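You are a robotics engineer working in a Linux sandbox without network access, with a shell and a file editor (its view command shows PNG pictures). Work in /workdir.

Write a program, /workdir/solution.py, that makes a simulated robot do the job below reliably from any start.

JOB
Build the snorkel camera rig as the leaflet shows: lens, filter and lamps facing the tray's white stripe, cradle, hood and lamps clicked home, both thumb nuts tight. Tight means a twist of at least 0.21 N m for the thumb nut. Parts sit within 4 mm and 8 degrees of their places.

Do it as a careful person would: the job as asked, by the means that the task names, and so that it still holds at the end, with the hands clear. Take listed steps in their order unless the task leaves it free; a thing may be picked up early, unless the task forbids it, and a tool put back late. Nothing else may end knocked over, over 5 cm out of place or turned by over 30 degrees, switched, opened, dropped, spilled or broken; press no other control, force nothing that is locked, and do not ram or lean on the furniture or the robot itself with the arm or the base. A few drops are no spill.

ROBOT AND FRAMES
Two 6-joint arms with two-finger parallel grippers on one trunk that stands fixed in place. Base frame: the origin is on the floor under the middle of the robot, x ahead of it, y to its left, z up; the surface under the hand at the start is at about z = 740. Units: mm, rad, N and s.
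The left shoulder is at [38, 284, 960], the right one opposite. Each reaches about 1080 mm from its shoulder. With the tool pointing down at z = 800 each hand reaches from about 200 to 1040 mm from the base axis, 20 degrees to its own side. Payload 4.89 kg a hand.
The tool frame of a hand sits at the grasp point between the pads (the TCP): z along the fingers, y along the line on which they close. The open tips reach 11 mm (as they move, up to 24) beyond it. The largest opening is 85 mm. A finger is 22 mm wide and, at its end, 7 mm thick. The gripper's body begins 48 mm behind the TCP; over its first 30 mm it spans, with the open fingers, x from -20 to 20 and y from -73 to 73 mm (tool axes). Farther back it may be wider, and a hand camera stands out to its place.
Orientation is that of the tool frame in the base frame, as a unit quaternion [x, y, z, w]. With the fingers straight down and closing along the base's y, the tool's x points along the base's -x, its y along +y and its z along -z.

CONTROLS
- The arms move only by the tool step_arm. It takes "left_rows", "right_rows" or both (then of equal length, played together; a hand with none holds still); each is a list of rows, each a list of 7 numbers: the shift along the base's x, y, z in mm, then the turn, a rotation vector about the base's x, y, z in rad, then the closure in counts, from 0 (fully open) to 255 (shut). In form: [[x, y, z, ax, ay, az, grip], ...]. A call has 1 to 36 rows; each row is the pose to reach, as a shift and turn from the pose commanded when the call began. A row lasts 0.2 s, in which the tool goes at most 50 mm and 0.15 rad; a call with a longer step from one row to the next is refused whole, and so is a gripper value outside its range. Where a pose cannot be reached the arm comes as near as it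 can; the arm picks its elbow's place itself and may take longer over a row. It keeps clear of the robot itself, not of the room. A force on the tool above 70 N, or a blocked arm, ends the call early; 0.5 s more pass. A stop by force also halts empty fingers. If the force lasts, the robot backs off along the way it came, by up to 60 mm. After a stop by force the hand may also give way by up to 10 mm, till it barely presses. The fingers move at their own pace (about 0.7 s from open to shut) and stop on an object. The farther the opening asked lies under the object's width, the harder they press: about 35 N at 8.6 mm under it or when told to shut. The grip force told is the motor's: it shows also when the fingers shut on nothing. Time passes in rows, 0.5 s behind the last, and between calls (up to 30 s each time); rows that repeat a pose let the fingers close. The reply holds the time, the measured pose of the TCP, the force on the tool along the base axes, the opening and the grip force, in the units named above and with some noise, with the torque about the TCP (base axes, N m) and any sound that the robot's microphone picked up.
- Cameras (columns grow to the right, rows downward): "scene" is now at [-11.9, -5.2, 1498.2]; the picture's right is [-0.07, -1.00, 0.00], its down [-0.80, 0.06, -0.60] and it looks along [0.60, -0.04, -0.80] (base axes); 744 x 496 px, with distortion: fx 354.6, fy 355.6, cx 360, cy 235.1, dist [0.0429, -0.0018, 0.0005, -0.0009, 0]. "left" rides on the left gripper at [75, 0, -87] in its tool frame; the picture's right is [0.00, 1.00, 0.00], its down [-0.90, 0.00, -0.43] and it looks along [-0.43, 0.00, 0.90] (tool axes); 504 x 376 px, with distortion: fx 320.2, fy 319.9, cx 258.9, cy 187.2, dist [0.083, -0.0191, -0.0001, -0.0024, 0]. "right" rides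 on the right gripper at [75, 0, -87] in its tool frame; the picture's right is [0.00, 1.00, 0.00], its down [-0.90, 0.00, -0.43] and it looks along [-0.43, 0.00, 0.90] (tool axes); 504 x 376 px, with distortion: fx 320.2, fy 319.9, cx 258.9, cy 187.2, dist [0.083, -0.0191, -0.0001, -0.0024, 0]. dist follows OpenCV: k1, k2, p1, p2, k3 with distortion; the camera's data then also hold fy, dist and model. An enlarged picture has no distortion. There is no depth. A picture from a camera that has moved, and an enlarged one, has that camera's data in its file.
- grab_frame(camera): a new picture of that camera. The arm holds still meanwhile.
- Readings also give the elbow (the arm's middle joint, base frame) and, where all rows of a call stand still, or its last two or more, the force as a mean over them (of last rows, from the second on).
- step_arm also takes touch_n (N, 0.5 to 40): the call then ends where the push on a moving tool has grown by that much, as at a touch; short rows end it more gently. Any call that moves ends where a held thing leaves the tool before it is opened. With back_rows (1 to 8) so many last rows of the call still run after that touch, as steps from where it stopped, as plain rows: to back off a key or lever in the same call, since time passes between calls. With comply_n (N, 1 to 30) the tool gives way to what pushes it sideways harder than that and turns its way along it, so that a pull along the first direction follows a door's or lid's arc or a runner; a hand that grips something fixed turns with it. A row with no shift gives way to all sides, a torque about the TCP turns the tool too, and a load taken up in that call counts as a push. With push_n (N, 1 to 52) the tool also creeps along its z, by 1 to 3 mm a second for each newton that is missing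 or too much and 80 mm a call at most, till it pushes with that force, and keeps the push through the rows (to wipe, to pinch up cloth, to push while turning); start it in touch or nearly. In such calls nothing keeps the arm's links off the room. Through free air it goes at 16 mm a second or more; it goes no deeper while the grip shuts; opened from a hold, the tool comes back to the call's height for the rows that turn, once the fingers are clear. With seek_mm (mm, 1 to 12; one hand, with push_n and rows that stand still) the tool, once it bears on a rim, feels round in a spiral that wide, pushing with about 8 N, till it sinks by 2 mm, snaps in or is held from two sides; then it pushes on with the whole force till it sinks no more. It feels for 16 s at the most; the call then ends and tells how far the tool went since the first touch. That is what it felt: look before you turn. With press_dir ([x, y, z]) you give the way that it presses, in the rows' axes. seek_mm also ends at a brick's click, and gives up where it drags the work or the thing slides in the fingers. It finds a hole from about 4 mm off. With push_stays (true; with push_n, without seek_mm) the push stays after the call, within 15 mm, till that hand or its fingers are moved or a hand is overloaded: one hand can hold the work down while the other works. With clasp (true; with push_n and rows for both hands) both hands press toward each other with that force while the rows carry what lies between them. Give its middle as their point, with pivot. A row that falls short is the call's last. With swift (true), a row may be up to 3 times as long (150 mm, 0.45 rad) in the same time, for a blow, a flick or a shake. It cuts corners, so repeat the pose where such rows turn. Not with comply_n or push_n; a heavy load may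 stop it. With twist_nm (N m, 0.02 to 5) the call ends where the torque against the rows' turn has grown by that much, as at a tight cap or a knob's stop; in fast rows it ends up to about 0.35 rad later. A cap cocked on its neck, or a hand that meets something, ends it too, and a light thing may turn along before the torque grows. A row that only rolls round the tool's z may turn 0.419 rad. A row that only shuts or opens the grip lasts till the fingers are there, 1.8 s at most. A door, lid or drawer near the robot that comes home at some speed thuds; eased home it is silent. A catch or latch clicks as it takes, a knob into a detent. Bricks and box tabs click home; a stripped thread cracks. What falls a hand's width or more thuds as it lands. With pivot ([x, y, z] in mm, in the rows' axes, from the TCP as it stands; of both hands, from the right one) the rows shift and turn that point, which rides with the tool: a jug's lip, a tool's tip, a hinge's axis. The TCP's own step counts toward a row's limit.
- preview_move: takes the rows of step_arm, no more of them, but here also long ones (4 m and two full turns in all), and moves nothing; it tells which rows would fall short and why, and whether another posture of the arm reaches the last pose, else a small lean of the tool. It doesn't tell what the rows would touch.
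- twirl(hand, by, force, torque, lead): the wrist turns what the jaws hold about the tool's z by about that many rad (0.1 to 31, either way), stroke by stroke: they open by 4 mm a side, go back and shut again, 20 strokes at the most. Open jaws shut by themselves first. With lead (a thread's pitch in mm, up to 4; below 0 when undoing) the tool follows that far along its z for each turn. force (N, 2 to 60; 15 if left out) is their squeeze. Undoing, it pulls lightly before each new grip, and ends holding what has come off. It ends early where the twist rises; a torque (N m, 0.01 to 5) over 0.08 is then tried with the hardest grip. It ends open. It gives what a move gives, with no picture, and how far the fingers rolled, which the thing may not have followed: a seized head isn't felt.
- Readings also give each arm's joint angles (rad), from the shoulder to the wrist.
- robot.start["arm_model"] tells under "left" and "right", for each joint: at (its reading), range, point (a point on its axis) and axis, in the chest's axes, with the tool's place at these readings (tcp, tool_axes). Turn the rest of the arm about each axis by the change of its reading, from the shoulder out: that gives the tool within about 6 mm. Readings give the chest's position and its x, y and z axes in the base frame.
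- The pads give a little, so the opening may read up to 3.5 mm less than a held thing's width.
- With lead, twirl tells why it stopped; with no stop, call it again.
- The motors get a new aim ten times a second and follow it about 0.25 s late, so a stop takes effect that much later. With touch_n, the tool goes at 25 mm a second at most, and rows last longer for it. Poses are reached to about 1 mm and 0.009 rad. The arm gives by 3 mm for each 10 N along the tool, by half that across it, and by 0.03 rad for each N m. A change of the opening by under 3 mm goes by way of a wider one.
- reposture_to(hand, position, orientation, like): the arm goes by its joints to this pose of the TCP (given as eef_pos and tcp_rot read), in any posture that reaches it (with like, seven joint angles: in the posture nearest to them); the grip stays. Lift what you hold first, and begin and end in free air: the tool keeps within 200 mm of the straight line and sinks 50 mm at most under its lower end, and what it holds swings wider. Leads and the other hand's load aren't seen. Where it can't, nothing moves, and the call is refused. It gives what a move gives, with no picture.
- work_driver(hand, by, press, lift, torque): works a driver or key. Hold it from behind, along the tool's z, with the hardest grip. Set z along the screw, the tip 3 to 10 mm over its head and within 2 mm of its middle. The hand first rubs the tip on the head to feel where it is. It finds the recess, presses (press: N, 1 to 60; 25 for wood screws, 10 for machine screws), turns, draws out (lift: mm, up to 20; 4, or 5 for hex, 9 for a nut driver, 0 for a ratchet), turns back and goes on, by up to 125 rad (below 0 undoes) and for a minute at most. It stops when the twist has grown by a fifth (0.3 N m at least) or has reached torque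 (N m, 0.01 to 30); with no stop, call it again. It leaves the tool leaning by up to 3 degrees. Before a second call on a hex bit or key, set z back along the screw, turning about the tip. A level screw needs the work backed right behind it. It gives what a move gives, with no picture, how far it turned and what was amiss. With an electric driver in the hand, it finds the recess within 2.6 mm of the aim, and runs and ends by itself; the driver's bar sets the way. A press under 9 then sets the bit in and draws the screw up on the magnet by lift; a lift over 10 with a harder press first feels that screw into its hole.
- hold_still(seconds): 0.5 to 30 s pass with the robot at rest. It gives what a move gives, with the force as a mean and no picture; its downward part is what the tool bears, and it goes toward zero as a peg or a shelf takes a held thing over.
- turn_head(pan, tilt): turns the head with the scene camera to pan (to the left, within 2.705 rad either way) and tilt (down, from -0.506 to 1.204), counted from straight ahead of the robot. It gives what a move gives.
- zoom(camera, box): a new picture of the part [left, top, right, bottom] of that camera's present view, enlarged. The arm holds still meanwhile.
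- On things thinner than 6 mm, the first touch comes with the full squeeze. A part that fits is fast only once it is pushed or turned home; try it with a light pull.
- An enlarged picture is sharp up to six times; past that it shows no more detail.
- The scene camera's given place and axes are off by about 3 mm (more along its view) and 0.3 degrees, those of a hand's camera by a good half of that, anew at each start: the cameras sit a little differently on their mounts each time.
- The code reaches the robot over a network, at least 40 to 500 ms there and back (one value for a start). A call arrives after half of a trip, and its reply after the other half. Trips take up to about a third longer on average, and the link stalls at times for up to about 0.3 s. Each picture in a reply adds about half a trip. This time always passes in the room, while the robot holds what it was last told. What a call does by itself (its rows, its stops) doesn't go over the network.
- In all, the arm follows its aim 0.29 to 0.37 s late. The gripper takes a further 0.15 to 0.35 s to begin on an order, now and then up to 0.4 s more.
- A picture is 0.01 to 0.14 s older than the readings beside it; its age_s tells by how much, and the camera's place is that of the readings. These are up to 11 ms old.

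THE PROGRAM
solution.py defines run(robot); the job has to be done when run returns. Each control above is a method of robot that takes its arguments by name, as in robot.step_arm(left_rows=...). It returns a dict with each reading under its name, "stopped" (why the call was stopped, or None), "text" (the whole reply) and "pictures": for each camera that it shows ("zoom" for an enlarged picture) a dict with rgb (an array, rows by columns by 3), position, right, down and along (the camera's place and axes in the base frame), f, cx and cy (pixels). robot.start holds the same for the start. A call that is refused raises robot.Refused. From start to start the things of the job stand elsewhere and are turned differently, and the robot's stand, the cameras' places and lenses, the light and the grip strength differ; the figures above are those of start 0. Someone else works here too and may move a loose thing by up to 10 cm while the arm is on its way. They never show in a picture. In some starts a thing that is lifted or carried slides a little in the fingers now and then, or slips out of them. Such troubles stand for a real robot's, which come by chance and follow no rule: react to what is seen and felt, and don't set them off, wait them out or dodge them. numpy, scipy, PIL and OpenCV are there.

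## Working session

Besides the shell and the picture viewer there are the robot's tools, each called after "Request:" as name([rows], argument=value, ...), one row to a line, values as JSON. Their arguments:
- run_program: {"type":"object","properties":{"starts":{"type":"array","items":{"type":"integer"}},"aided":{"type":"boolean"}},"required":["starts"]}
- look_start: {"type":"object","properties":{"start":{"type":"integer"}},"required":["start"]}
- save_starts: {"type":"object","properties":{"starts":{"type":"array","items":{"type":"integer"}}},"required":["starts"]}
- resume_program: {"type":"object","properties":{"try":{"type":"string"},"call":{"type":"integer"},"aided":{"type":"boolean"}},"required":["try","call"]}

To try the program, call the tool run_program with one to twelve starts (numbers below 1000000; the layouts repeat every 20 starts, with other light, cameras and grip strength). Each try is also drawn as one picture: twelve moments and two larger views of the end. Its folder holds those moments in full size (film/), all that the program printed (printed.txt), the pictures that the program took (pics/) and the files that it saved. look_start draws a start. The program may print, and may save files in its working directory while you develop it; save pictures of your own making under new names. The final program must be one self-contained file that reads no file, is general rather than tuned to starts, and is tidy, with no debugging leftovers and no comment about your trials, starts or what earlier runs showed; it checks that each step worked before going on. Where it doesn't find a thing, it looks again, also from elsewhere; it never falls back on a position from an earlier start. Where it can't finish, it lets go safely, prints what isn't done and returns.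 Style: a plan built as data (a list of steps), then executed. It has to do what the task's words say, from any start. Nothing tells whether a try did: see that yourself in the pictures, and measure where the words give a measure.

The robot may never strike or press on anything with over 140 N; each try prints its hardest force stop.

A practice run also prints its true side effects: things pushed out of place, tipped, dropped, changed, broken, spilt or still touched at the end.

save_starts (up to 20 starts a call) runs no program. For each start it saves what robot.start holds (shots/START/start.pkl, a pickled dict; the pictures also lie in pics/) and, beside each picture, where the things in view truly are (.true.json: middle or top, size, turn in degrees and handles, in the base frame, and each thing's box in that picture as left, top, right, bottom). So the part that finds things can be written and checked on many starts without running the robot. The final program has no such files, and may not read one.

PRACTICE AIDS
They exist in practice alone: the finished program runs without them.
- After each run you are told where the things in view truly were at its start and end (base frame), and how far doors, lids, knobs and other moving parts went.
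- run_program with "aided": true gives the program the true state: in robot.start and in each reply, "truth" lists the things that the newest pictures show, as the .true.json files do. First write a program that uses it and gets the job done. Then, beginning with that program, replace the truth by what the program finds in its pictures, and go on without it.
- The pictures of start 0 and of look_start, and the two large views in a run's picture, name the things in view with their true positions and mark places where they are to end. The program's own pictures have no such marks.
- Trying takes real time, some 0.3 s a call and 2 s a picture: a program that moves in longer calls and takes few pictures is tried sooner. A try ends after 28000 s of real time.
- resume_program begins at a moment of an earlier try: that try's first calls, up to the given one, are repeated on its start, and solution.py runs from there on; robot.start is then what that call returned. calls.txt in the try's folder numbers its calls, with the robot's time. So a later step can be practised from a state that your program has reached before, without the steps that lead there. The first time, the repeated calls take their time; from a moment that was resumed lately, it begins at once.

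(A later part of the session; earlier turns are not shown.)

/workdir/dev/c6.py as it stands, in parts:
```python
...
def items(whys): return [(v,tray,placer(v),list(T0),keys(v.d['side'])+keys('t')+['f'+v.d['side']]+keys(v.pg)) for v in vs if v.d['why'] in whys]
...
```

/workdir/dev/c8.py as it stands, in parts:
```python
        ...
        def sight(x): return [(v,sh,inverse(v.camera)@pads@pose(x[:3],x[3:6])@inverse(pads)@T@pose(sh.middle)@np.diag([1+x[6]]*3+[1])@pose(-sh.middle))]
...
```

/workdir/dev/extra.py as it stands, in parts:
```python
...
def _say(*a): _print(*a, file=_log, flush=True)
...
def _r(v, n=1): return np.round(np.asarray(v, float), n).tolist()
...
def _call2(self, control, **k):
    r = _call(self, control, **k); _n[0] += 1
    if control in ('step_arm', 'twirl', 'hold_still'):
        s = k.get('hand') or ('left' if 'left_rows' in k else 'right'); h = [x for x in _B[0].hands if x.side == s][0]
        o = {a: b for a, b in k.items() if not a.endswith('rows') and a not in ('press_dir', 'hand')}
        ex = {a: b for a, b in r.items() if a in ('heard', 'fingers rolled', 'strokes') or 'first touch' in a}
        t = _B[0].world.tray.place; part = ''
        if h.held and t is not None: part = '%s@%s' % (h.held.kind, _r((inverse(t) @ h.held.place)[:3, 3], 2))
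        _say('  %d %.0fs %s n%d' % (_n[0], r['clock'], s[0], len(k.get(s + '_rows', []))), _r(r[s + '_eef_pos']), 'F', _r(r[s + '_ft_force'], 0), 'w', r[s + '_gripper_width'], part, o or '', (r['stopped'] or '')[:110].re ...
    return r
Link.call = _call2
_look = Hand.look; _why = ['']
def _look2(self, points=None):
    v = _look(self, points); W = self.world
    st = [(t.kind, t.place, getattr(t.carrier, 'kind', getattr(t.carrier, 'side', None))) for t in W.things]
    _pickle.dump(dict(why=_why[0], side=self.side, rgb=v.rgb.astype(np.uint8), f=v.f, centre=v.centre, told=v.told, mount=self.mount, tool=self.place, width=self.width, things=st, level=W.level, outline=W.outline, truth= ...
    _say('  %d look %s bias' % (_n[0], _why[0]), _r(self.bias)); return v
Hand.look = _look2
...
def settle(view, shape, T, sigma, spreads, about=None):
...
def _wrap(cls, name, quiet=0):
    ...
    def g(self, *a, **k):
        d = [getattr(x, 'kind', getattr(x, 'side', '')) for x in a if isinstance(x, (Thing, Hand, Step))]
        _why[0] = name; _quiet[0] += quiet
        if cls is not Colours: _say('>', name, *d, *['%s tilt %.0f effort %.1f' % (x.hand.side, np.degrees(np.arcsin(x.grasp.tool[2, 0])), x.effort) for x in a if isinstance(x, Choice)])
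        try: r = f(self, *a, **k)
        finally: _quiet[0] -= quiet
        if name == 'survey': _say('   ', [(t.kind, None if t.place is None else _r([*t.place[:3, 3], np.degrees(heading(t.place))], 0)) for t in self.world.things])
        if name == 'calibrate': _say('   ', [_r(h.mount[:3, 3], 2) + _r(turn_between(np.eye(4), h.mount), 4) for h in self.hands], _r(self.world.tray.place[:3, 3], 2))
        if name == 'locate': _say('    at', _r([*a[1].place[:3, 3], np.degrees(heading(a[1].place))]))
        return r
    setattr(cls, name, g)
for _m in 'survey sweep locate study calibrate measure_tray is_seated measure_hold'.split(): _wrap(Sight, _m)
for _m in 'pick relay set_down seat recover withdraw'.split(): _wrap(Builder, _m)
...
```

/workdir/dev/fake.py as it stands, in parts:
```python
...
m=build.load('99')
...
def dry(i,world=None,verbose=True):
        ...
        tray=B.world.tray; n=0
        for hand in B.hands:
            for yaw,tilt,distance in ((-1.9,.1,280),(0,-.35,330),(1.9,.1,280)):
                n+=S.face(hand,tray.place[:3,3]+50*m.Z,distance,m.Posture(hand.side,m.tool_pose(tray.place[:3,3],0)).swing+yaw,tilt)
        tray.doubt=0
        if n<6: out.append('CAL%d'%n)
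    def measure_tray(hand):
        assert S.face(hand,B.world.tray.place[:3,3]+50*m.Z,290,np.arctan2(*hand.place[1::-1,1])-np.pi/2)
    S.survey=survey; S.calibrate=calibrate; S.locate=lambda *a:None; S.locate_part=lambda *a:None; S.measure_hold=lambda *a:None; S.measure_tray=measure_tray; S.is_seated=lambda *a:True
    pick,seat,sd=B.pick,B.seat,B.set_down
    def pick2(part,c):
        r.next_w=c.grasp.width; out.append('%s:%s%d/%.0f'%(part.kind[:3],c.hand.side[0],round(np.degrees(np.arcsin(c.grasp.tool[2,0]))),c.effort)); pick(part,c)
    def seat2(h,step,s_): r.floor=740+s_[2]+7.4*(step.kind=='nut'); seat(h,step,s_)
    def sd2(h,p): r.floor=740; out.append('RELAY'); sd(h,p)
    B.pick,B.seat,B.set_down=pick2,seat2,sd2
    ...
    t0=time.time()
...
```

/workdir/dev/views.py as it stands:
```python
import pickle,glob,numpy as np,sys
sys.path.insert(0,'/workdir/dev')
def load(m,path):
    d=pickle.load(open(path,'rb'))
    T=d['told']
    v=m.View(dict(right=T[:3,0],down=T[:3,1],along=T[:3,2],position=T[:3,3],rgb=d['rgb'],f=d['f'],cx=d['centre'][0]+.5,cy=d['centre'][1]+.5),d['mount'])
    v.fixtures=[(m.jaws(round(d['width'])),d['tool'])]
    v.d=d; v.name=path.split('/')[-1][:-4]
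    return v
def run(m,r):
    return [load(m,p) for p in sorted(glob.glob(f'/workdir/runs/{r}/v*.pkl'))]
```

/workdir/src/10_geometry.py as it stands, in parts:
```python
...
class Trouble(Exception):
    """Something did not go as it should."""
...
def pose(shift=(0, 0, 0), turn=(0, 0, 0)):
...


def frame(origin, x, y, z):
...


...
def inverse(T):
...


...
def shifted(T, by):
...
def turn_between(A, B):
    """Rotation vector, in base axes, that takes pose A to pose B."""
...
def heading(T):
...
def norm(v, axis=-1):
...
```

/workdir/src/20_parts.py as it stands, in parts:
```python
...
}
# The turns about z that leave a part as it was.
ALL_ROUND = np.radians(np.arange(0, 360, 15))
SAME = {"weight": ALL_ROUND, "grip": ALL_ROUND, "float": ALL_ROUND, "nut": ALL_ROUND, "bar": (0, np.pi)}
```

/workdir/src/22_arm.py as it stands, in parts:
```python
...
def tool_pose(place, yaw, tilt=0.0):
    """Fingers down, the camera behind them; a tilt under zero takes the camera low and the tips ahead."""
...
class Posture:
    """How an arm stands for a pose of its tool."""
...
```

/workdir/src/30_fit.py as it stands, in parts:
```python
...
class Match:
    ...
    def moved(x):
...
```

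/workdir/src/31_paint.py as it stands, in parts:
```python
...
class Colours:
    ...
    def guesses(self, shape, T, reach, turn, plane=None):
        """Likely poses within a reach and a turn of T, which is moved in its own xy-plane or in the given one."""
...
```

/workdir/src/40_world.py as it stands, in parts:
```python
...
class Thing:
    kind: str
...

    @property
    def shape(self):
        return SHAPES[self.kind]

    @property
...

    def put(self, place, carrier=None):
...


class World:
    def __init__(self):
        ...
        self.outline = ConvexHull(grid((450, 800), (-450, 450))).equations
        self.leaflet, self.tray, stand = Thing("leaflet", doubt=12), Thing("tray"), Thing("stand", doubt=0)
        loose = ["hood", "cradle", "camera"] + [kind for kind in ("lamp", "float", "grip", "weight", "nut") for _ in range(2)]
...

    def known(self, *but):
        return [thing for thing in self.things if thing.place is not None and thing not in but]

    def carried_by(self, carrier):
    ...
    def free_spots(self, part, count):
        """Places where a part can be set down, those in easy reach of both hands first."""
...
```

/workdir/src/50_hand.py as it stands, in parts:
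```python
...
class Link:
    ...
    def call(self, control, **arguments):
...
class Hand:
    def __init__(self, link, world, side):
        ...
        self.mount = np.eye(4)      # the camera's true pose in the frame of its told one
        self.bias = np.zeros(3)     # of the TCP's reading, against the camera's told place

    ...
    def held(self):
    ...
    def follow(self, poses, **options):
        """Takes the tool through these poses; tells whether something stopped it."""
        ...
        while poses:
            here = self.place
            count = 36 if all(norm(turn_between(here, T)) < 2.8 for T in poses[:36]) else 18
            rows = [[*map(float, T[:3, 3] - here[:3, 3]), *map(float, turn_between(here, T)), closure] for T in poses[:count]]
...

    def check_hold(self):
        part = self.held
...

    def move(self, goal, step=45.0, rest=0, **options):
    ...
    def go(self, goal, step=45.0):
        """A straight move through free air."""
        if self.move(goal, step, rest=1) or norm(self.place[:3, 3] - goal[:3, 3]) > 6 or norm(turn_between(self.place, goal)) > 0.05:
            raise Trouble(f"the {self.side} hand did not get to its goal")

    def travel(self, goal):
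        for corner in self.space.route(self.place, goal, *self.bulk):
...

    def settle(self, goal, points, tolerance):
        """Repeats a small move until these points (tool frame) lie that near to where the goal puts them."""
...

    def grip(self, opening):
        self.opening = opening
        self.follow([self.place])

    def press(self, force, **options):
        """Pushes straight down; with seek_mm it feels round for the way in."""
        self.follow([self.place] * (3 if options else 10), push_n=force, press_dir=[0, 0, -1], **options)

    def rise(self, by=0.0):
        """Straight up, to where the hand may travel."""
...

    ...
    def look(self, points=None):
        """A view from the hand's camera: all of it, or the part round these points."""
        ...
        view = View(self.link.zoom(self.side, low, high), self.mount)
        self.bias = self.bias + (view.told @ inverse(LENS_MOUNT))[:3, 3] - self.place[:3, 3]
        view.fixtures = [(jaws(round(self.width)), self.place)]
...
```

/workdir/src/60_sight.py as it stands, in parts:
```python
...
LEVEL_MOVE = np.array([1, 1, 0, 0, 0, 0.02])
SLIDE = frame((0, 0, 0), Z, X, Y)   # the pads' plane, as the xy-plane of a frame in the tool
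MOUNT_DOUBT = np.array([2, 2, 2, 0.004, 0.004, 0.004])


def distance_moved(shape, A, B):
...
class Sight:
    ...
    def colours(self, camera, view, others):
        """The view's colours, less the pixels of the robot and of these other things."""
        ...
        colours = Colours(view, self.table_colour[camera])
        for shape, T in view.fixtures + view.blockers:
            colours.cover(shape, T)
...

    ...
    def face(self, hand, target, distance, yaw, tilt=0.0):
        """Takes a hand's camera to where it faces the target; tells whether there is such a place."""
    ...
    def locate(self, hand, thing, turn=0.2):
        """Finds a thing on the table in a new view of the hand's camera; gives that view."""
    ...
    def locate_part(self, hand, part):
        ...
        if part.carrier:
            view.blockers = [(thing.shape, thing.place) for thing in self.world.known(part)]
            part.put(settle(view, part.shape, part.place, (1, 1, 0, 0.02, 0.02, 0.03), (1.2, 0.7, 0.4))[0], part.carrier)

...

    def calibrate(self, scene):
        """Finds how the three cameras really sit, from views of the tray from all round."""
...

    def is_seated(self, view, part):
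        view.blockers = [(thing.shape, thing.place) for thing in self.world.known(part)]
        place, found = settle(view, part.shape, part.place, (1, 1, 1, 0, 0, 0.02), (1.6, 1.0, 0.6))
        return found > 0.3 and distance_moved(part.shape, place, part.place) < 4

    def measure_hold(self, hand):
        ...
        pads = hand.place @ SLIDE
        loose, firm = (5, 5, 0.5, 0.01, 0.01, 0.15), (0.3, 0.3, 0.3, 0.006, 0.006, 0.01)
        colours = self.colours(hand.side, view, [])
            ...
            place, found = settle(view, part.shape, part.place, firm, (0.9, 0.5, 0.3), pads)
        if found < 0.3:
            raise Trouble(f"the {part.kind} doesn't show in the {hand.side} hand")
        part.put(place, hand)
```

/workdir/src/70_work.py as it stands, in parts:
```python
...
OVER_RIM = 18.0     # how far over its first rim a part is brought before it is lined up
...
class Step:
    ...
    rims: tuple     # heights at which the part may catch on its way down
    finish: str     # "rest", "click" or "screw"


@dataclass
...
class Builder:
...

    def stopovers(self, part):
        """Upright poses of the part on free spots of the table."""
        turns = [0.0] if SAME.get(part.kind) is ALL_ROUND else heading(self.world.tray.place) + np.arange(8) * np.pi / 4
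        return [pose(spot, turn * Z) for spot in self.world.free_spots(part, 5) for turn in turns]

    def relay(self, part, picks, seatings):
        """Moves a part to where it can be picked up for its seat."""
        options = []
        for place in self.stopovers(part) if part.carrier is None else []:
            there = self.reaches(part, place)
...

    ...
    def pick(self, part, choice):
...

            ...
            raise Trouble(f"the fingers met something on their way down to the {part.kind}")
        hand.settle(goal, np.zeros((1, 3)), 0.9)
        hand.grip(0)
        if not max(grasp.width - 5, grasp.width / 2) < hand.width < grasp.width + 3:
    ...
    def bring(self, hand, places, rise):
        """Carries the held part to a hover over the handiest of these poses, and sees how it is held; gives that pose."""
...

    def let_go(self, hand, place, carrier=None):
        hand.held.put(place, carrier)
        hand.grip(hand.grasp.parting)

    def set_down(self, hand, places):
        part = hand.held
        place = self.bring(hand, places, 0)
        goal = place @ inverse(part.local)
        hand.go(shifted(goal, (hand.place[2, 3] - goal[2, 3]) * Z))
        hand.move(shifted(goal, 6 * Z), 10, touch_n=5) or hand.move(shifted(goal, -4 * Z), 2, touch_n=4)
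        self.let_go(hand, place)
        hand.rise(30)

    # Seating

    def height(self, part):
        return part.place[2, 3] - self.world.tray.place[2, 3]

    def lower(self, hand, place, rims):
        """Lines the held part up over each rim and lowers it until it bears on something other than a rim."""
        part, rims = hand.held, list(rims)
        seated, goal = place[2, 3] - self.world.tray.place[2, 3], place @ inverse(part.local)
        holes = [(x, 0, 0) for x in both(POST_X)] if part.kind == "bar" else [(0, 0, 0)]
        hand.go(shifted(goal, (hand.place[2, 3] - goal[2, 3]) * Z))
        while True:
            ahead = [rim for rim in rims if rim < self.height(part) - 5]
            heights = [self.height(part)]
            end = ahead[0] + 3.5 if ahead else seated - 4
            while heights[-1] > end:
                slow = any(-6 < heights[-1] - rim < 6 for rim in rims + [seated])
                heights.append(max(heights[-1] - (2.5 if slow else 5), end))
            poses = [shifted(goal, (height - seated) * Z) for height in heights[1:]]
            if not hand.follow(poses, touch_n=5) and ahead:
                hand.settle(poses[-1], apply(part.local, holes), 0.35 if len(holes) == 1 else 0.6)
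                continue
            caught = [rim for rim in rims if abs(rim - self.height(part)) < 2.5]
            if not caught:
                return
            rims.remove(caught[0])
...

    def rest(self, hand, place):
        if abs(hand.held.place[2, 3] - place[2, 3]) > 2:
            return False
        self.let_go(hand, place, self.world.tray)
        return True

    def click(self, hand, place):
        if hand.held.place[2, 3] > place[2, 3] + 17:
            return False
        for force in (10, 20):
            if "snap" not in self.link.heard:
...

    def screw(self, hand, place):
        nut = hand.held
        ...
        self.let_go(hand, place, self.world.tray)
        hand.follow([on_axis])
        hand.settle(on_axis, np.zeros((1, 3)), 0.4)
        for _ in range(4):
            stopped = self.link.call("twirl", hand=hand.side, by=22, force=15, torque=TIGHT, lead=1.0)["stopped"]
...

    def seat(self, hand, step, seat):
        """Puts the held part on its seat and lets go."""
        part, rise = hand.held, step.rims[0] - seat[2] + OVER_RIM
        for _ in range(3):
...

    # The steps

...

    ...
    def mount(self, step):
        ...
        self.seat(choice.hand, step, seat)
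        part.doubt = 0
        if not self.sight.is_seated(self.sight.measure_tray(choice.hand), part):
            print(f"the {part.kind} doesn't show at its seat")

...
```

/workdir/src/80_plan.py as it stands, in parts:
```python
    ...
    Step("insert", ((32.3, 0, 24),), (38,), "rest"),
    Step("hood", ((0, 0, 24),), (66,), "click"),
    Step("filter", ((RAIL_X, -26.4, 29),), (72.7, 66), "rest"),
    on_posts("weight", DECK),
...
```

```bash
cd /workdir
python - <<'E'
def edit(p,*pairs):
    s=open(p).read()
    for a,b in pairs:
        if isinstance(a,tuple):
            i=s.index(a[0]); j=s.index(a[1],i) if a[1] else len(s); s=s[:i]+b+s[j:]
        else:
            assert s.count(a)==1,(p,a,s.count(a)); s=s.replace(a,b)
    open(p,'w').write(s)
open('dev/ed.py','w').write('''def edit(p,*pairs):
    s=open(p).read()
    for a,b in pairs:
        if isinstance(a,tuple):
            i=s.index(a[0]); j=s.index(a[1],i) if a[1] else len(s); s=s[:i]+b+s[j:]
        else:
            assert s.count(a)==1,(p,a,s.count(a)); s=s.replace(a,b)
    open(p,'w').write(s)
''')
edit('src/50_hand.py',
(("        self.bias = np.zeros(3) ","    @property\n    def width"),'''        self.offset = np.zeros(3)   # from this arm's idea of the base frame to the one that both share
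        self.biases = []            # of the TCP's readings, against the camera's told places
        self.slack = np.zeros(3)    # from the TCP to its commanded place: the joints move in small jumps
        self.stops = 0              # how many readings that is the mean of

    @property
    def reading(self):
        readings = self.link.readings
        return pose(readings[self.side + "_eef_pos"], Rotation.from_quat(readings[self.side + "_tcp_rot"]).as_rotvec())

    @property
    def place(self):
        return shifted(self.reading, self.offset + (np.mean(self.biases[-8:], 0) if self.biases else 0))

'''),
(("            here = self.place\n","    def check_hold"),'''            here = shifted(self.place, self.slack)
            count = 36 if all(norm(turn_between(here, T)) < 2.8 for T in poses[:36]) else 18
            now, poses = poses[:count], poses[count:]
            rows = [[*map(float, T[:3, 3] - here[:3, 3]), *map(float, turn_between(here, T)), closure] for T in now]
            stopped = self.link.call("step_arm", **{self.side + "_rows": rows}, **options)["stopped"]
            miss = (now[-1] - self.place)[:3, 3] * (1, 1, 0)
            steady = norm(rows[-1][:3]) < 60 and norm(miss) < 2.5 and "seek_mm" not in options
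            self.stops = min(self.stops + 1, 4) if steady else 0
            self.slack = miss * (1 - 1 / max(self.stops, 1))
            self.check_hold()
            if stopped:
                return True
        return False

'''),
(("        if self.move(goal, step, rest=1) or","    def travel"),'''        for _ in range(2):
            if self.move(goal, step, rest=1):
                break
            if norm(self.place[:3, 3] - goal[:3, 3]) < 6 and norm(turn_between(self.place, goal)) < 0.05:
                return
        raise Trouble(f"the {self.side} hand did not get to its goal")

'''),
(("    def settle(self","    def grip("),'''    def centre(self, goal, tolerance):
        """Repeats a small move until the TCP stands that near to the goal's vertical."""
        for _ in range(8):
            self.stops, self.slack = 0, np.zeros(3)
            self.follow([goal])
            if norm((self.place - goal)[:2, 3]) < tolerance:
                return

    def stay(self, rows=1, **options):
        return self.follow([shifted(self.place, self.slack)] * rows, **options)

'''),
("        self.follow([self.place])\n","        self.stay()\n"),
("self.follow([self.place] * (3 if options else 10), push_n","self.stay(3 if options else 10, push_n"),
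("    def rise(self",'''    def tug(self):
        """Pulls up lightly; tells whether the held part is fast."""
        return self.move(shifted(self.place, 6 * Z), 0.8, touch_n=4)

    def rise(self'''),
(("        self.bias = self.bias + (view","        view.fixtures"),'''        self.biases.append((view.told @ inverse(LENS_MOUNT) - self.reading)[:3, 3])
        view.camera = shifted(view.camera, self.offset)
'''))
edit('src/60_sight.py',
("MOUNT_DOUBT = np.array([2, 2, 2, 0.004, 0.004, 0.004])\n",'''MOUNT_DOUBT = [2, 2, 2, 0.004, 0.004, 0.004]
POSTURE_DOUBT = [0.3, 0.3, 0.3, 0.0015, 0.0015, 0.0015]    # how far an arm stands off its readings
'''),
(("    def calibrate(self","    def is_seated"),'''    def gauge(self, hand):
        """Finds how a hand's camera sits, from its fingers and the tray seen from all round; gives the tray's pose."""
        tray, views = self.world.tray, []
        for yaw, tilt, distance in ((-1.9, 0.1, 280), (0, -0.35, 330), (1.9, 0.1, 280)):
            swing = Posture(hand.side, tool_pose(tray.place[:3, 3], 0)).swing
            if self.face(hand, tray.place[:3, 3] + 50 * Z, distance, swing + yaw, tilt):
                views.append(self.locate(hand, tray, 0.1))
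        fingers, pads = hand.look(), {side: pad(hand.width, side) for side in (-1, 1)}
        fingers.fixtures = []

        def unpack(x):
            return pose(x[:3], x[3:6]), tray.place @ pose(x[6:9], x[9] * Z)

        def sightings(x):
            mount, place = unpack(x)
            return ([(view, tray.shape, inverse(view.told @ mount @ pose(*error)) @ place)
                     for view, error in zip(views, x[11:].reshape(-1, 2, 3))]
                    + 3 * [(fingers, pads[side], inverse(LENS_MOUNT @ mount) @ pose(side * x[10] * Y)) for side in pads])

        x, found = fit(sightings, MOUNT_DOUBT + [3, 3, 2, 0.02, 0.15] + POSTURE_DOUBT * len(views), (3.5, 2.5, 1.6, 1, 0.6, 0.4, 0.3))
        if found < 0.5:
            raise Trouble(f"the views of the {hand.side} camera don't agree")
        hand.mount, place = unpack(x)
        return place

    def calibrate(self, scene):
        """Brings the three cameras and both arms into one frame."""
        world, tray = self.world, self.world.tray
        first, places = tray.place, [self.gauge(hand) for hand in self.hands]
        place = np.mean(places, 0)
        place = pose(place[:3, 3], heading(place) * Z)
        for hand, seen in zip(self.hands, places):
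            hand.offset = (place - seen)[:3, 3]
        error = (place - first)[:3, 3] * (norm((place - first)[:3, 3]) < 25 or Z)
        self.scene_mount = inverse(scene.told) @ shifted(scene.camera, error)
        for thing in world.carried_by(None):
            if thing.place is not None:
                thing.put(shifted(thing.place, error))
        tray.put(place)
        world.level, tray.doubt = place[2, 3], 0

    def refit(self, view, thing, sigma, spreads):
        """A known thing's pose as this view shows it, and the share of its edges found."""
        view.blockers = [(other.shape, other.place) for other in self.world.known(thing) if other.kind != "hood"]
        return settle(view, thing.shape, thing.place, sigma, spreads)

    def measure_tray(self, hand):
        """Finds the tray anew from above; gives the view."""
        tray = self.world.tray
        if not self.face(hand, tray.place[:3, 3] + 50 * Z, 290, np.arctan2(*hand.place[1::-1, 1]) - np.pi / 2):
            raise Trouble("the tray can't be looked at")
        view = hand.look()
        place, found = self.refit(view, tray, 3 * LEVEL_MOVE, (2.5, 1.6, 1.0, 0.6, 0.4))
        if found < 0.55:
            view = self.locate(hand, tray)
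            place, found = self.refit(view, tray, LEVEL_MOVE, (1.0, 0.6, 0.4))
        tray.put(place)
        return view

    def aim(self, hand, holder):
        """The tray's pose as a hand sees it from over a seat, or that which the seat's holder implies; None if it has moved."""
        view, tray = hand.look(), self.world.tray
        place, found = self.refit(view, tray, (0.6, 0.6, 0.4, 0, 0, 0.003), (1.6, 1.0, 0.6, 0.4))
        if found < 0.3:
            return None
        if holder:
            seen, found = self.refit(view, holder, (0.7, 0.7, 0, 0, 0, 0.01), (1.2, 0.8, 0.5, 0.35))
            if found > 0.4:
                return seen @ inverse(holder.local)
        return place

'''),
(("        view.blockers = [(thing.shape, thing.place) for thing in self.world.known(part)]\n        place, found = settle(view, part.shape, part.place, (1, 1, 1","        return found > 0.3"),
 "        place, found = self.refit(view, part, (1, 1, 1, 0, 0, 0.02), (1.6, 1.0, 0.6))\n"),
(("        loose, firm = (5","        if found < 0.3:\n            raise Trouble(f\"the {part.kind} doesn't show in"),'''        loose, firm = (5, 5, 0.5, 0.01, 0.01, 0.15), (0.4, 0.3, 0.2, 0.005, 0.005, 0.005)
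        starts = [part.place] + self.colours(hand.side, view, []).guesses(part.shape, part.place, 14, 0.6, pads)
        slipped = [settle(view, part.shape, T, loose, (1.6, 0.9, 0.5, 0.3), pads) for T in starts]
        stayed = settle(view, part.shape, part.place, firm, (0.9, 0.5, 0.3), pads)
        place, found = max([stayed] + slipped, key=lambda option: option[1] - min(0.03 * distance_moved(part.shape, option[0], part.place), 0.12))
'''))
edit('src/70_work.py',
('    finish: str     # "rest", "click" or "screw"\n','    finish: str     # "rest", "click" or "screw"\n    holder: str = ""    # the mounted part that has the seat, if it has play on the tray\n'),
(("    def stopovers","    def relay"),'''    def stopovers(self, part):
        """Where a part can be set down: in its slot of the stand, or upright on free spots of the table."""
        if part.kind in SLOTS:
            return [] if self.world.stand.place is None else [self.world.stand.place @ SLOTS[part.kind]]
        spots = [pose(spot) for spot in self.world.free_spots(part, 5)]
        turns = [0.0] if SAME.get(part.kind) is ALL_ROUND else np.arange(8) * np.pi / 4
        return [spot @ pose(turn=turn * Z) for spot in spots for turn in turns]

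'''),
("        hand.settle(goal, np.zeros((1, 3)), 0.9)\n","        hand.follow([goal])\n"),
(("    def let_go","    def rest("),'''    def let_go(self, hand, place, carrier=None):
        hand.held.doubt = 0 if carrier else Thing.doubt
        hand.held.put(place, carrier)
        hand.grip(hand.grasp.parting)

    def set_down(self, hand, places):
        stand = self.world.stand if hand.held.kind in SLOTS else None
        place = self.bring(hand, places, 0)
        self.lower(hand, place, [stand.shape.high[2]] if stand else [])
        self.let_go(hand, place, stand)
        hand.rise(30)

    # Seating

    def lower(self, hand, place, rims):
        """Lowers the held part towards a pose until it bears on something other than a rim."""
        part, goal, seat = hand.held, place @ inverse(hand.held.local), place[2, 3]
        rims = [self.world.level + rim for rim in rims]
        hand.go(shifted(goal, (hand.place[2, 3] - goal[2, 3]) * Z))
        ends = [rim + above for rim in rims for above in (7, 3)] + [seat - 4]
        while True:
            heights = [part.place[2, 3]]
            end = max([end for end in ends if end < heights[0] - 2.5], default=seat - 4)
            while heights[-1] > end:
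                slow = any(-4 < heights[-1] - rim < 7 for rim in rims + [seat])
                heights.append(max(heights[-1] - (2 if slow else 5), end))
            if not hand.follow([shifted(goal, (height - seat) * Z) for height in heights[1:]], touch_n=5) and end > seat:
                continue
            caught = [rim for rim in rims if abs(rim - part.place[2, 3]) < 2.3]
            if not caught or "snap" in self.link.heard:
                return
            rims.remove(caught[0])
            hand.press(6, seek_mm=2.5)
            if not seat + 1.5 < part.place[2, 3] < caught[0] - 2.3:
                return
            goal = shifted(goal, (part.place - place)[:3, 3] * (1, 1, 0))

'''),
(("    def rest(","    def screw("),'''    def rest(self, hand, place):
        return abs(hand.held.place[2, 3] - place[2, 3]) < 2.3

    def click(self, hand, place):
        for force in (10, 20):
            if "snap" not in self.link.heard and hand.held.place[2, 3] < place[2, 3] + 17:
                hand.press(force)
        return "snap" in self.link.heard or (self.rest(hand, place) and hand.tug())

'''),
("        hand.follow([on_axis])\n        hand.settle(on_axis, np.zeros((1, 3)), 0.4)\n","        hand.centre(on_axis, 0.4)\n"),
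("        self.let_go(hand, place, self.world.tray)\n        hand.centre","        self.let_go(hand, nut.place, self.world.tray)\n        hand.centre"),
(("        part, rise = hand.held, step.rims[0]","    # The steps"),'''        part, tray, rise = hand.held, self.world.tray, step.rims[0] - seat[2] + OVER_RIM
        holder = next((thing for thing in self.world.carried_by(tray) if thing.kind == step.holder), None)
        for _ in range(3):
            local = inverse(tray.place) @ self.bring(hand, [tray.place @ pose(seat)], rise)
            seen = self.sight.aim(hand, holder)
            if seen is not None:
                self.link.heard = ""
                self.lower(hand, seen @ local, step.rims)
                if getattr(self, step.finish)(hand, seen @ local):
                    if hand.held:
                        self.let_go(hand, part.place, tray)
                    part.local = local
                    hand.rise(30)
                    return
                hand.rise(rise - part.place[2, 3] + (seen @ local)[2, 3])
            self.sight.measure_tray(hand)
        raise Trouble(f"the {part.kind} does not go onto its seat")

'''),
("        part.doubt = 0\n",""),
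("        stand = self.world.stand if hand.held.kind in SLOTS else None\n        place = self.bring(hand, places, 0)\n","        stand = self.world.stand if hand.held.kind in SLOTS else None\n        place = self.bring(hand, places, 0)\n        self.link.heard = \"\"\n"))
edit('src/40_world.py',
(("        self.leaflet, self.tray, stand =","\n    def known"),'''        self.leaflet, self.tray, self.stand = Thing("leaflet", doubt=12), Thing("tray"), Thing("stand", doubt=0)
        loose = ["hood", "cradle", "camera"] + [kind for kind in ("lamp", "float", "grip", "weight", "nut") for _ in range(2)]
        self.things = [self.leaflet, self.tray, Thing("bar"), self.stand, *map(Thing, loose),
                       *[Thing(kind, slot, self.stand, 0) for kind, slot in SLOTS.items()]]
'''))
edit('src/20_parts.py',("# The turns about z",'SLOTS = {"filter": pose((0, -23, 6)), "insert": pose((0, 15.8, 6))}    # in the stand\n# The turns about z'))
edit('src/80_plan.py',('(72.7, 66), "rest")','(72.7, 66), "rest", holder="hood")'),('(66,), "click"','(66, 38), "click"'))
edit('dev/extra.py',("_r(self.bias))","_r(self.biases[-1]))"),("mount=self.mount,","mount=self.mount, offset=self.offset,"),
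 ("[_r(h.mount[:3, 3], 2) +","[_r(h.offset, 2) + _r(h.mount[:3, 3], 2) +"),("measure_tray is_seated","measure_tray aim is_seated"),
 (".replace('the force on the tool changed by as much as was asked; the commanded pose now lies on the row', 'TOUCH')",""),
 ("(r['stopped'] or '')[:110]","'TOUCH' if 'as much as was asked' in (r['stopped'] or '') else (r['stopped'] or '')[:200]"),
 ("        t = _B[0].world.tray.place; part = ''\n","        t = _B[0].world.tray.place; part = ''\n        known = ('clock', 'left', 'right', 'chest', 'head ', 'heard', 'stopped', 'the left tool went', 'the right tool went'); odd = [l for l in r['text'].split('\\n') if l and not l.startswith(known)]\n        if odd: _say('   ??', odd)\n"))
edit('dev/views.py',("    v.fixtures=","    v.camera=m.shifted(v.camera,d.get('offset',np.zeros(3)))\n    v.fixtures="))
edit('dev/fake.py',("S.is_seated=lambda *a:True","S.is_seated=lambda *a:True; S.aim=lambda *a:B.world.tray.place"))
E
export OMP_NUM_THREADS=1 OPENBLAS_NUM_THREADS=1; python dev/fake.py "[0]" & python dev/fake.py "[3]"; wait; python dev/build.py dev/extra.py
```

```text
3 cra:l0/2 cam:r0/2 ins:l0/3 hoo:r0/2 fil:l0/2 wei:r-39/2 wei:r-39/4 gri:r-39/1 gri:l-39/1 bar:r0/1 flo:r0/1 flo:r0/1 nut:r0/2 nut:l0/3 lam:r0/1 lam:l0/2 | sim 924 s, 294 calls, cpu 67 s
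0 cra:l0/2 cam:l0/2 ins:l0/3 hoo:l0/1 fil:l0/2 wei:l-39/2 wei:r-39/2 gri:r-39/1 gri:l-39/1 bar:r0/1 flo:r0/1 flo:l0/1 nut:r0/2 nut:l0/2 lam:l0/1 lam:r0/2 | sim 931 s, 301 calls, cpu 79 s
1678 lines
```

Request:
run_program(starts=[0,1,2,3], aided=true)

```text
start 0: the simulator could not run this start; take another

start 1: the simulator could not run this start; take another

start 2: the simulator could not run this start; take another

start 3: the simulator could not run this start; take another
```

```bash
cd /workdir; ls -la runs | tail -6; for d in runs/022*; do ls $d | head -5; tail -3 $d/log.txt | cut -c1-200; done; df -h /workdir /tmp | tail -2; free -m
```

```text
drwxr-xr-x  4 agent agent 4096 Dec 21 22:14 020_start0
drwxr-xr-x  4 agent agent 4096 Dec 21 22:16 021_start0
drwxr-xr-x  4 agent agent 4096 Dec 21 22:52 022_start0
drwxr-xr-x  4 agent agent 4096 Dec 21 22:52 022_start1
drwxr-xr-x  4 agent agent 4096 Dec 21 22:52 022_start2
drwxr-xr-x  4 agent agent 4096 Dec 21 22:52 022_start3
log.txt
pics
printed.txt
solution.py
v0009.pkl
    at [647.0, 391.2, 740.4, -107.0]
     settle ['insert'] d [-0.02, 0.16, 0.0] [-0.005, 0.004, 0.001] share 0.74 s 1
  72 165s l n2 [662.1, 383.7, 871.9] F [1.0, 0.0, -0.0] w 37.3    
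log.txt
pics
printed.txt
solution.py
v0009.pkl
  69 161s l n2 [738.3, 441.4, 871.8] F [0.0, 0.0, -0.0] w 37.1    
  70 165s l n8 [737.6, 439.7, 793.0] F [-1.0, 0.0, -1.0] w 37.1  {'touch_n': 7}  
  71 166s l n1 [738.2, 441.3, 792.1] F [0.0, 0.0, 0.0] w 37.1    
log.txt
pics
printed.txt
solution.py
v0009.pkl
    at [772.0, 415.1, 740.5, -70.4]
     settle ['insert'] d [-0.05, -0.21, 0.0] [-0.012, 0.002, -0.001] share 0.68 s 1
  71 163s l n2 [787.8, 417.9, 872.9] F [0.0, -0.0, 0.0] w 37.1    
log.txt
pics
printed.txt
solution.py
v0009.pkl
  73 164s l n1 [739.1, 217.9, 795.1] F [-1.0, -0.0, 1.0] w 31.0    
  74 165s l n5 [738.7, 219.0, 872.7] F [-0.0, -0.0, -0.0] w 31.0 insert@[150.17, 339.06, 83.6]   
> seat left insert
/dev/vda        252G  2.5G   79G   4% /
/dev/vda        252G  2.5G   79G   4% /
               total        used        free      shared  buff/cache   available
Mem:            3987         327        3686          13         194        3660
Swap:              0           0           0
```

```bash
cd /workdir && dmesg 2>/dev/null | tail -5; ps aux --sort=-rss | head -5 | cut -c1-200; cat runs/022_start0/printed.txt | tail -3; ls -la --time-style=full-iso runs/022_start*/log.txt; sed -n '/> calibrate/,$p' runs/022_start3/log.txt | grep -v "^> locate\|bias\|^    at" | cut -c1-190 | sed -n '14,200p'
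```

```text
USER       PID %CPU %MEM    VSZ   RSS TTY      STAT START   TIME COMMAND
root         1  0.1  0.2  62644 11528 ?        S<Ll 18:06   0:33 /process_api --firecracker-init --addr 0.0.0.0:2024 --max-ws-buffer-size 32768 --block-local-connections --log-vsock-port 5002 --contro
agent      438  0.0  0.1   5960  4968 ?        Ss   18:06   0:00 bash /dev/fd/3
agent     4786  0.0  0.1   7112  4208 ?        R    22:57   0:00 ps aux --sort=-rss
-rw-r--r-- 1 agent agent 8343 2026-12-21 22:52:34.860245765 +0000 runs/022_start0/log.txt
-rw-r--r-- 1 agent agent 8280 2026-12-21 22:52:37.508245765 +0000 runs/022_start1/log.txt
-rw-r--r-- 1 agent agent 8316 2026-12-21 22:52:35.304245765 +0000 runs/022_start2/log.txt
-rw-r--r-- 1 agent agent 8512 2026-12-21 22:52:36.576245765 +0000 runs/022_start3/log.txt
     settle ['tray'] d [0.12, -0.01, 0.0] [0.0, 0.0, -0.0] share 0.64 s 1.0
    [[-0.21, -0.46, 0.84, -0.45, 0.83, -4.52, -0.0019, 0.0011, -0.0037], [0.21, 0.46, -0.84, 0.3, -0.12, 1.04, -0.0027, -0.0007, 0.0013]] [651.2, -139.98, 741.24]
> study cradle
  23 65s r n5 [556.1, -65.7, 860.0] F [0.0, 0.0, -0.0] w 85.0    
     settle ['cradle'] d [0.01, 0.04, 0.0] [0.0, 0.0, 0.0] share 0.59 s 1.0
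> pick cradle left tilt 0 effort 1.7
  25 71s r n16 [399.9, -597.7, 1080.1] F [-1.0, -0.0, -1.0] w 85.0    
  26 75s l n16 [527.6, -9.7, 860.2] F [-1.0, 0.0, -0.0] w 56.5    
     settle ['cradle'] d [0.04, 0.03, 0.0] [0.0, 0.0, -0.001] share 0.72 s 1.0
  28 77s l n2 [532.7, -9.5, 859.6] F [1.0, 0.0, 0.0] w 56.5    
  29 81s l n9 [533.3, -10.0, 775.1] F [1.0, -0.0, 1.0] w 56.5  {'touch_n': 7}  
  30 82s l n1 [532.3, -9.7, 775.1] F [0.0, -0.0, 0.0] w 56.5    
  31 84s l n1 [532.2, -9.8, 775.2] F [-0.0, -0.0, 0.0] w 40.1    
  32 86s l n5 [531.0, -8.8, 860.4] F [1.0, -0.0, -0.0] w 40.1 cradle@[-95.4, 150.22, 85.2]   
> seat left cradle
  33 90s l n18 [617.8, -104.7, 859.1] F [0.0, -0.0, 0.0] w 40.1 cradle@[-26.09, 41.11, 83.9]   
  34 92s l n8 [650.8, -139.4, 860.6] F [-0.0, 0.0, 0.0] w 40.1 cradle@[0.43, 0.41, 85.4]   
> measure_hold left
     settle ['cradle'] d [-0.01, 0.77, 0.13] [-0.001, -0.004, 0.003] share 0.70 s 5
     settle ['cradle'] d [0.97, -1.26, -0.24] [0.005, 0.003, 0.014] share 0.47 s 5
     settle ['cradle'] d [0.01, 0.78, 0.13] [-0.001, -0.004, -0.017] share 0.70 s 5
     settle ['cradle'] d [0.11, 0.65, 0.11] [-0.001, -0.002, 0.002] share 0.70 s 0.4
> aim left
     settle ['tray'] d [0.14, 0.16, 0.07] [0.0, 0.0, 0.001] share 0.82 s 0.6
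  37 94s l n2 [650.2, -140.4, 861.6] F [-0.0, -0.0, -0.0] w 40.1 cradle@[0.14, -0.58, 86.26]   
  38 98s l n13 [650.0, -140.0, 800.1] F [0.0, -1.0, -1.0] w 40.1 cradle@[0.31, 0.04, 24.76] {'touch_n': 5}  
  39 99s l n2 [649.1, -139.9, 796.6] F [-0.0, -1.0, -0.0] w 40.1 cradle@[-0.9, 0.33, 21.25] {'touch_n': 5}  
  40 100s l n6 [650.0, -140.1, 789.2] F [-3.0, 1.0, -1.0] w 40.1 cradle@[0.22, -0.12, 13.86] {'touch_n': 5} TOUCH {'heard': 'snap'}
  41 102s l n1 [651.3, -140.0, 790.5] F [-0.0, 0.0, 1.0] w 48.0    
  42 103s l n4 [651.4, -138.4, 846.5] F [0.0, -0.0, 0.0] w 48.0    
> measure_tray left
  43 105s l n4 [700.2, -129.0, 968.5] F [0.0, 0.0, 0.0] w 48.0    
     settle ['tray'] d [-0.27, 0.58, 0.0] [0.0, 0.0, 0.0] share 0.83 s 3.0
> is_seated cradle
     settle ['cradle'] d [0.32, -0.31, 0.24] [0.0, 0.0, 0.003] share 0.76 s 1
### done: cradle
> study camera
  45 110s l n18 [656.4, -17.3, 883.9] F [1.0, 0.0, 0.0] w 48.0    
  46 111s l n5 [649.0, 9.4, 870.6] F [-0.0, 0.0, 0.0] w 48.0    
     settle ['camera'] d [-0.01, -0.01, 0.0] [0.0, 0.0, -0.0] share 0.77 s 1.0
> pick camera right tilt 0 effort 1.7
  48 117s l n16 [398.4, 602.5, 1077.3] F [0.0, -1.0, -0.0] w 48.0    
  49 122s r n17 [705.1, 15.9, 863.8] F [-1.0, 0.0, 0.0] w 74.2    
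     settle ['camera'] d [-0.03, -0.0, 0.0] [0.0, 0.0, 0.0] share 0.73 s 1.0
  51 123s r n2 [704.1, 12.0, 865.6] F [0.0, 0.0, -1.0] w 74.2    
  52 128s r n9 [703.4, 13.1, 781.5] F [-0.0, 0.0, 1.0] w 73.9  {'touch_n': 7}  
  53 128s r n1 [704.5, 12.3, 779.4] F [0.0, -0.0, -1.0] w 73.9    
  54 130s r n1 [704.7, 12.3, 779.7] F [-0.0, -0.0, 3.0] w 58.9    
  55 132s r n5 [703.9, 11.1, 865.5] F [0.0, 0.0, -1.0] w 58.9 camera@[78.78, 138.6, 85.8]   
> seat right camera
  56 136s r n14 [644.8, -139.6, 863.6] F [0.0, -1.0, -1.0] w 58.9 camera@[-5.91, 0.25, 83.9]   
> measure_hold right
     settle ['camera'] d [0.53, -0.8, -0.14] [-0.001, 0.002, -0.009] share 0.85 s 5
     settle ['camera'] d [0.33, -0.5, -0.12] [-0.001, 0.002, -0.005] share 0.84 s 0.4
> aim right
     settle ['tray'] d [0.62, -0.02, -0.22] [0.0, 0.0, 0.002] share 0.79 s 0.6
  59 138s r n2 [644.9, -140.1, 864.2] F [-1.0, 0.0, -1.0] w 58.9 camera@[-5.81, 0.39, 84.08]   
  60 140s r n8 [645.0, -140.2, 824.9] F [0.0, -0.0, -0.0] w 58.9 camera@[-5.71, -0.11, 44.78] {'touch_n': 5}  
  61 141s r n2 [644.7, -141.6, 821.0] F [0.0, 1.0, -1.0] w 58.9 camera@[-6.27, -1.05, 40.88] {'touch_n': 5}  
  62 143s r n10 [644.9, -141.0, 804.0] F [-0.0, 1.0, -0.0] w 58.9 camera@[-5.94, -0.77, 23.88] {'touch_n': 5} TOUCH 
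  63 145s r n1 [644.9, -141.1, 804.0] F [-0.0, 0.0, -1.0] w 66.5    
  64 146s r n3 [645.3, -140.8, 843.7] F [1.0, 1.0, -0.0] w 66.5    
> measure_tray right
  65 147s r n4 [658.5, -187.4, 963.8] F [-1.0, -1.0, 0.0] w 66.5    
     settle ['tray'] d [0.3, 0.04, 0.0] [0.0, 0.0, 0.001] share 0.77 s 3.0
> is_seated camera
     settle ['camera'] d [0.24, -0.46, -0.43] [0.0, 0.0, 0.007] share 0.78 s 1
### done: camera
> pick insert left tilt 0 effort 3.1
  67 152s r n14 [400.4, -601.1, 1081.8] F [-1.0, 1.0, 0.0] w 66.5    
  68 155s l n14 [740.5, 216.9, 874.8] F [0.0, -0.0, -1.0] w 37.1    
     settle [] d [-0.01, -0.12, 0.0] [0.0, 0.0, -0.0] share 0.57 s 1.0
     settle ['insert'] d [-0.07, -0.03, 0.0] [-0.005, 0.002, 0.0] share 0.72 s 1
  70 158s l n2 [739.5, 218.2, 872.6] F [-0.0, -0.0, 0.0] w 37.1    
  71 161s l n8 [739.1, 216.0, 793.2] F [-0.0, -0.0, 0.0] w 37.1  {'touch_n': 7}  
  72 162s l n1 [739.0, 217.9, 794.9] F [-0.0, 0.0, 0.0] w 37.1    
  73 164s l n1 [739.1, 217.9, 795.1] F [-1.0, -0.0, 1.0] w 31.0    
  74 165s l n5 [738.7, 219.0, 872.7] F [-0.0, -0.0, -0.0] w 31.0 insert@[150.17, 339.06, 83.6]   
> seat left insert
```

```bash
cd /workdir; ls; ls runs | tail -20; wc -l src/*.py
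```

```text
dev
pics
runs
shots
solution.py
src
start0
017_start14
017_start15
017_start16
017_start17
017_start18
017_start19
018_start0
018_start1
018_start2
018_start3
019_start0
019_start2
019_start3
019_start5
020_start0
021_start0
022_start0
022_start1
022_start2
022_start3
  226 src/10_geometry.py
   61 src/20_parts.py
   38 src/21_gripper.py
   32 src/22_arm.py
  193 src/30_fit.py
  130 src/31_paint.py
  172 src/40_world.py
   56 src/41_grasps.py
  149 src/50_hand.py
  224 src/60_sight.py
  282 src/70_work.py
   35 src/80_plan.py
 1598 total
```

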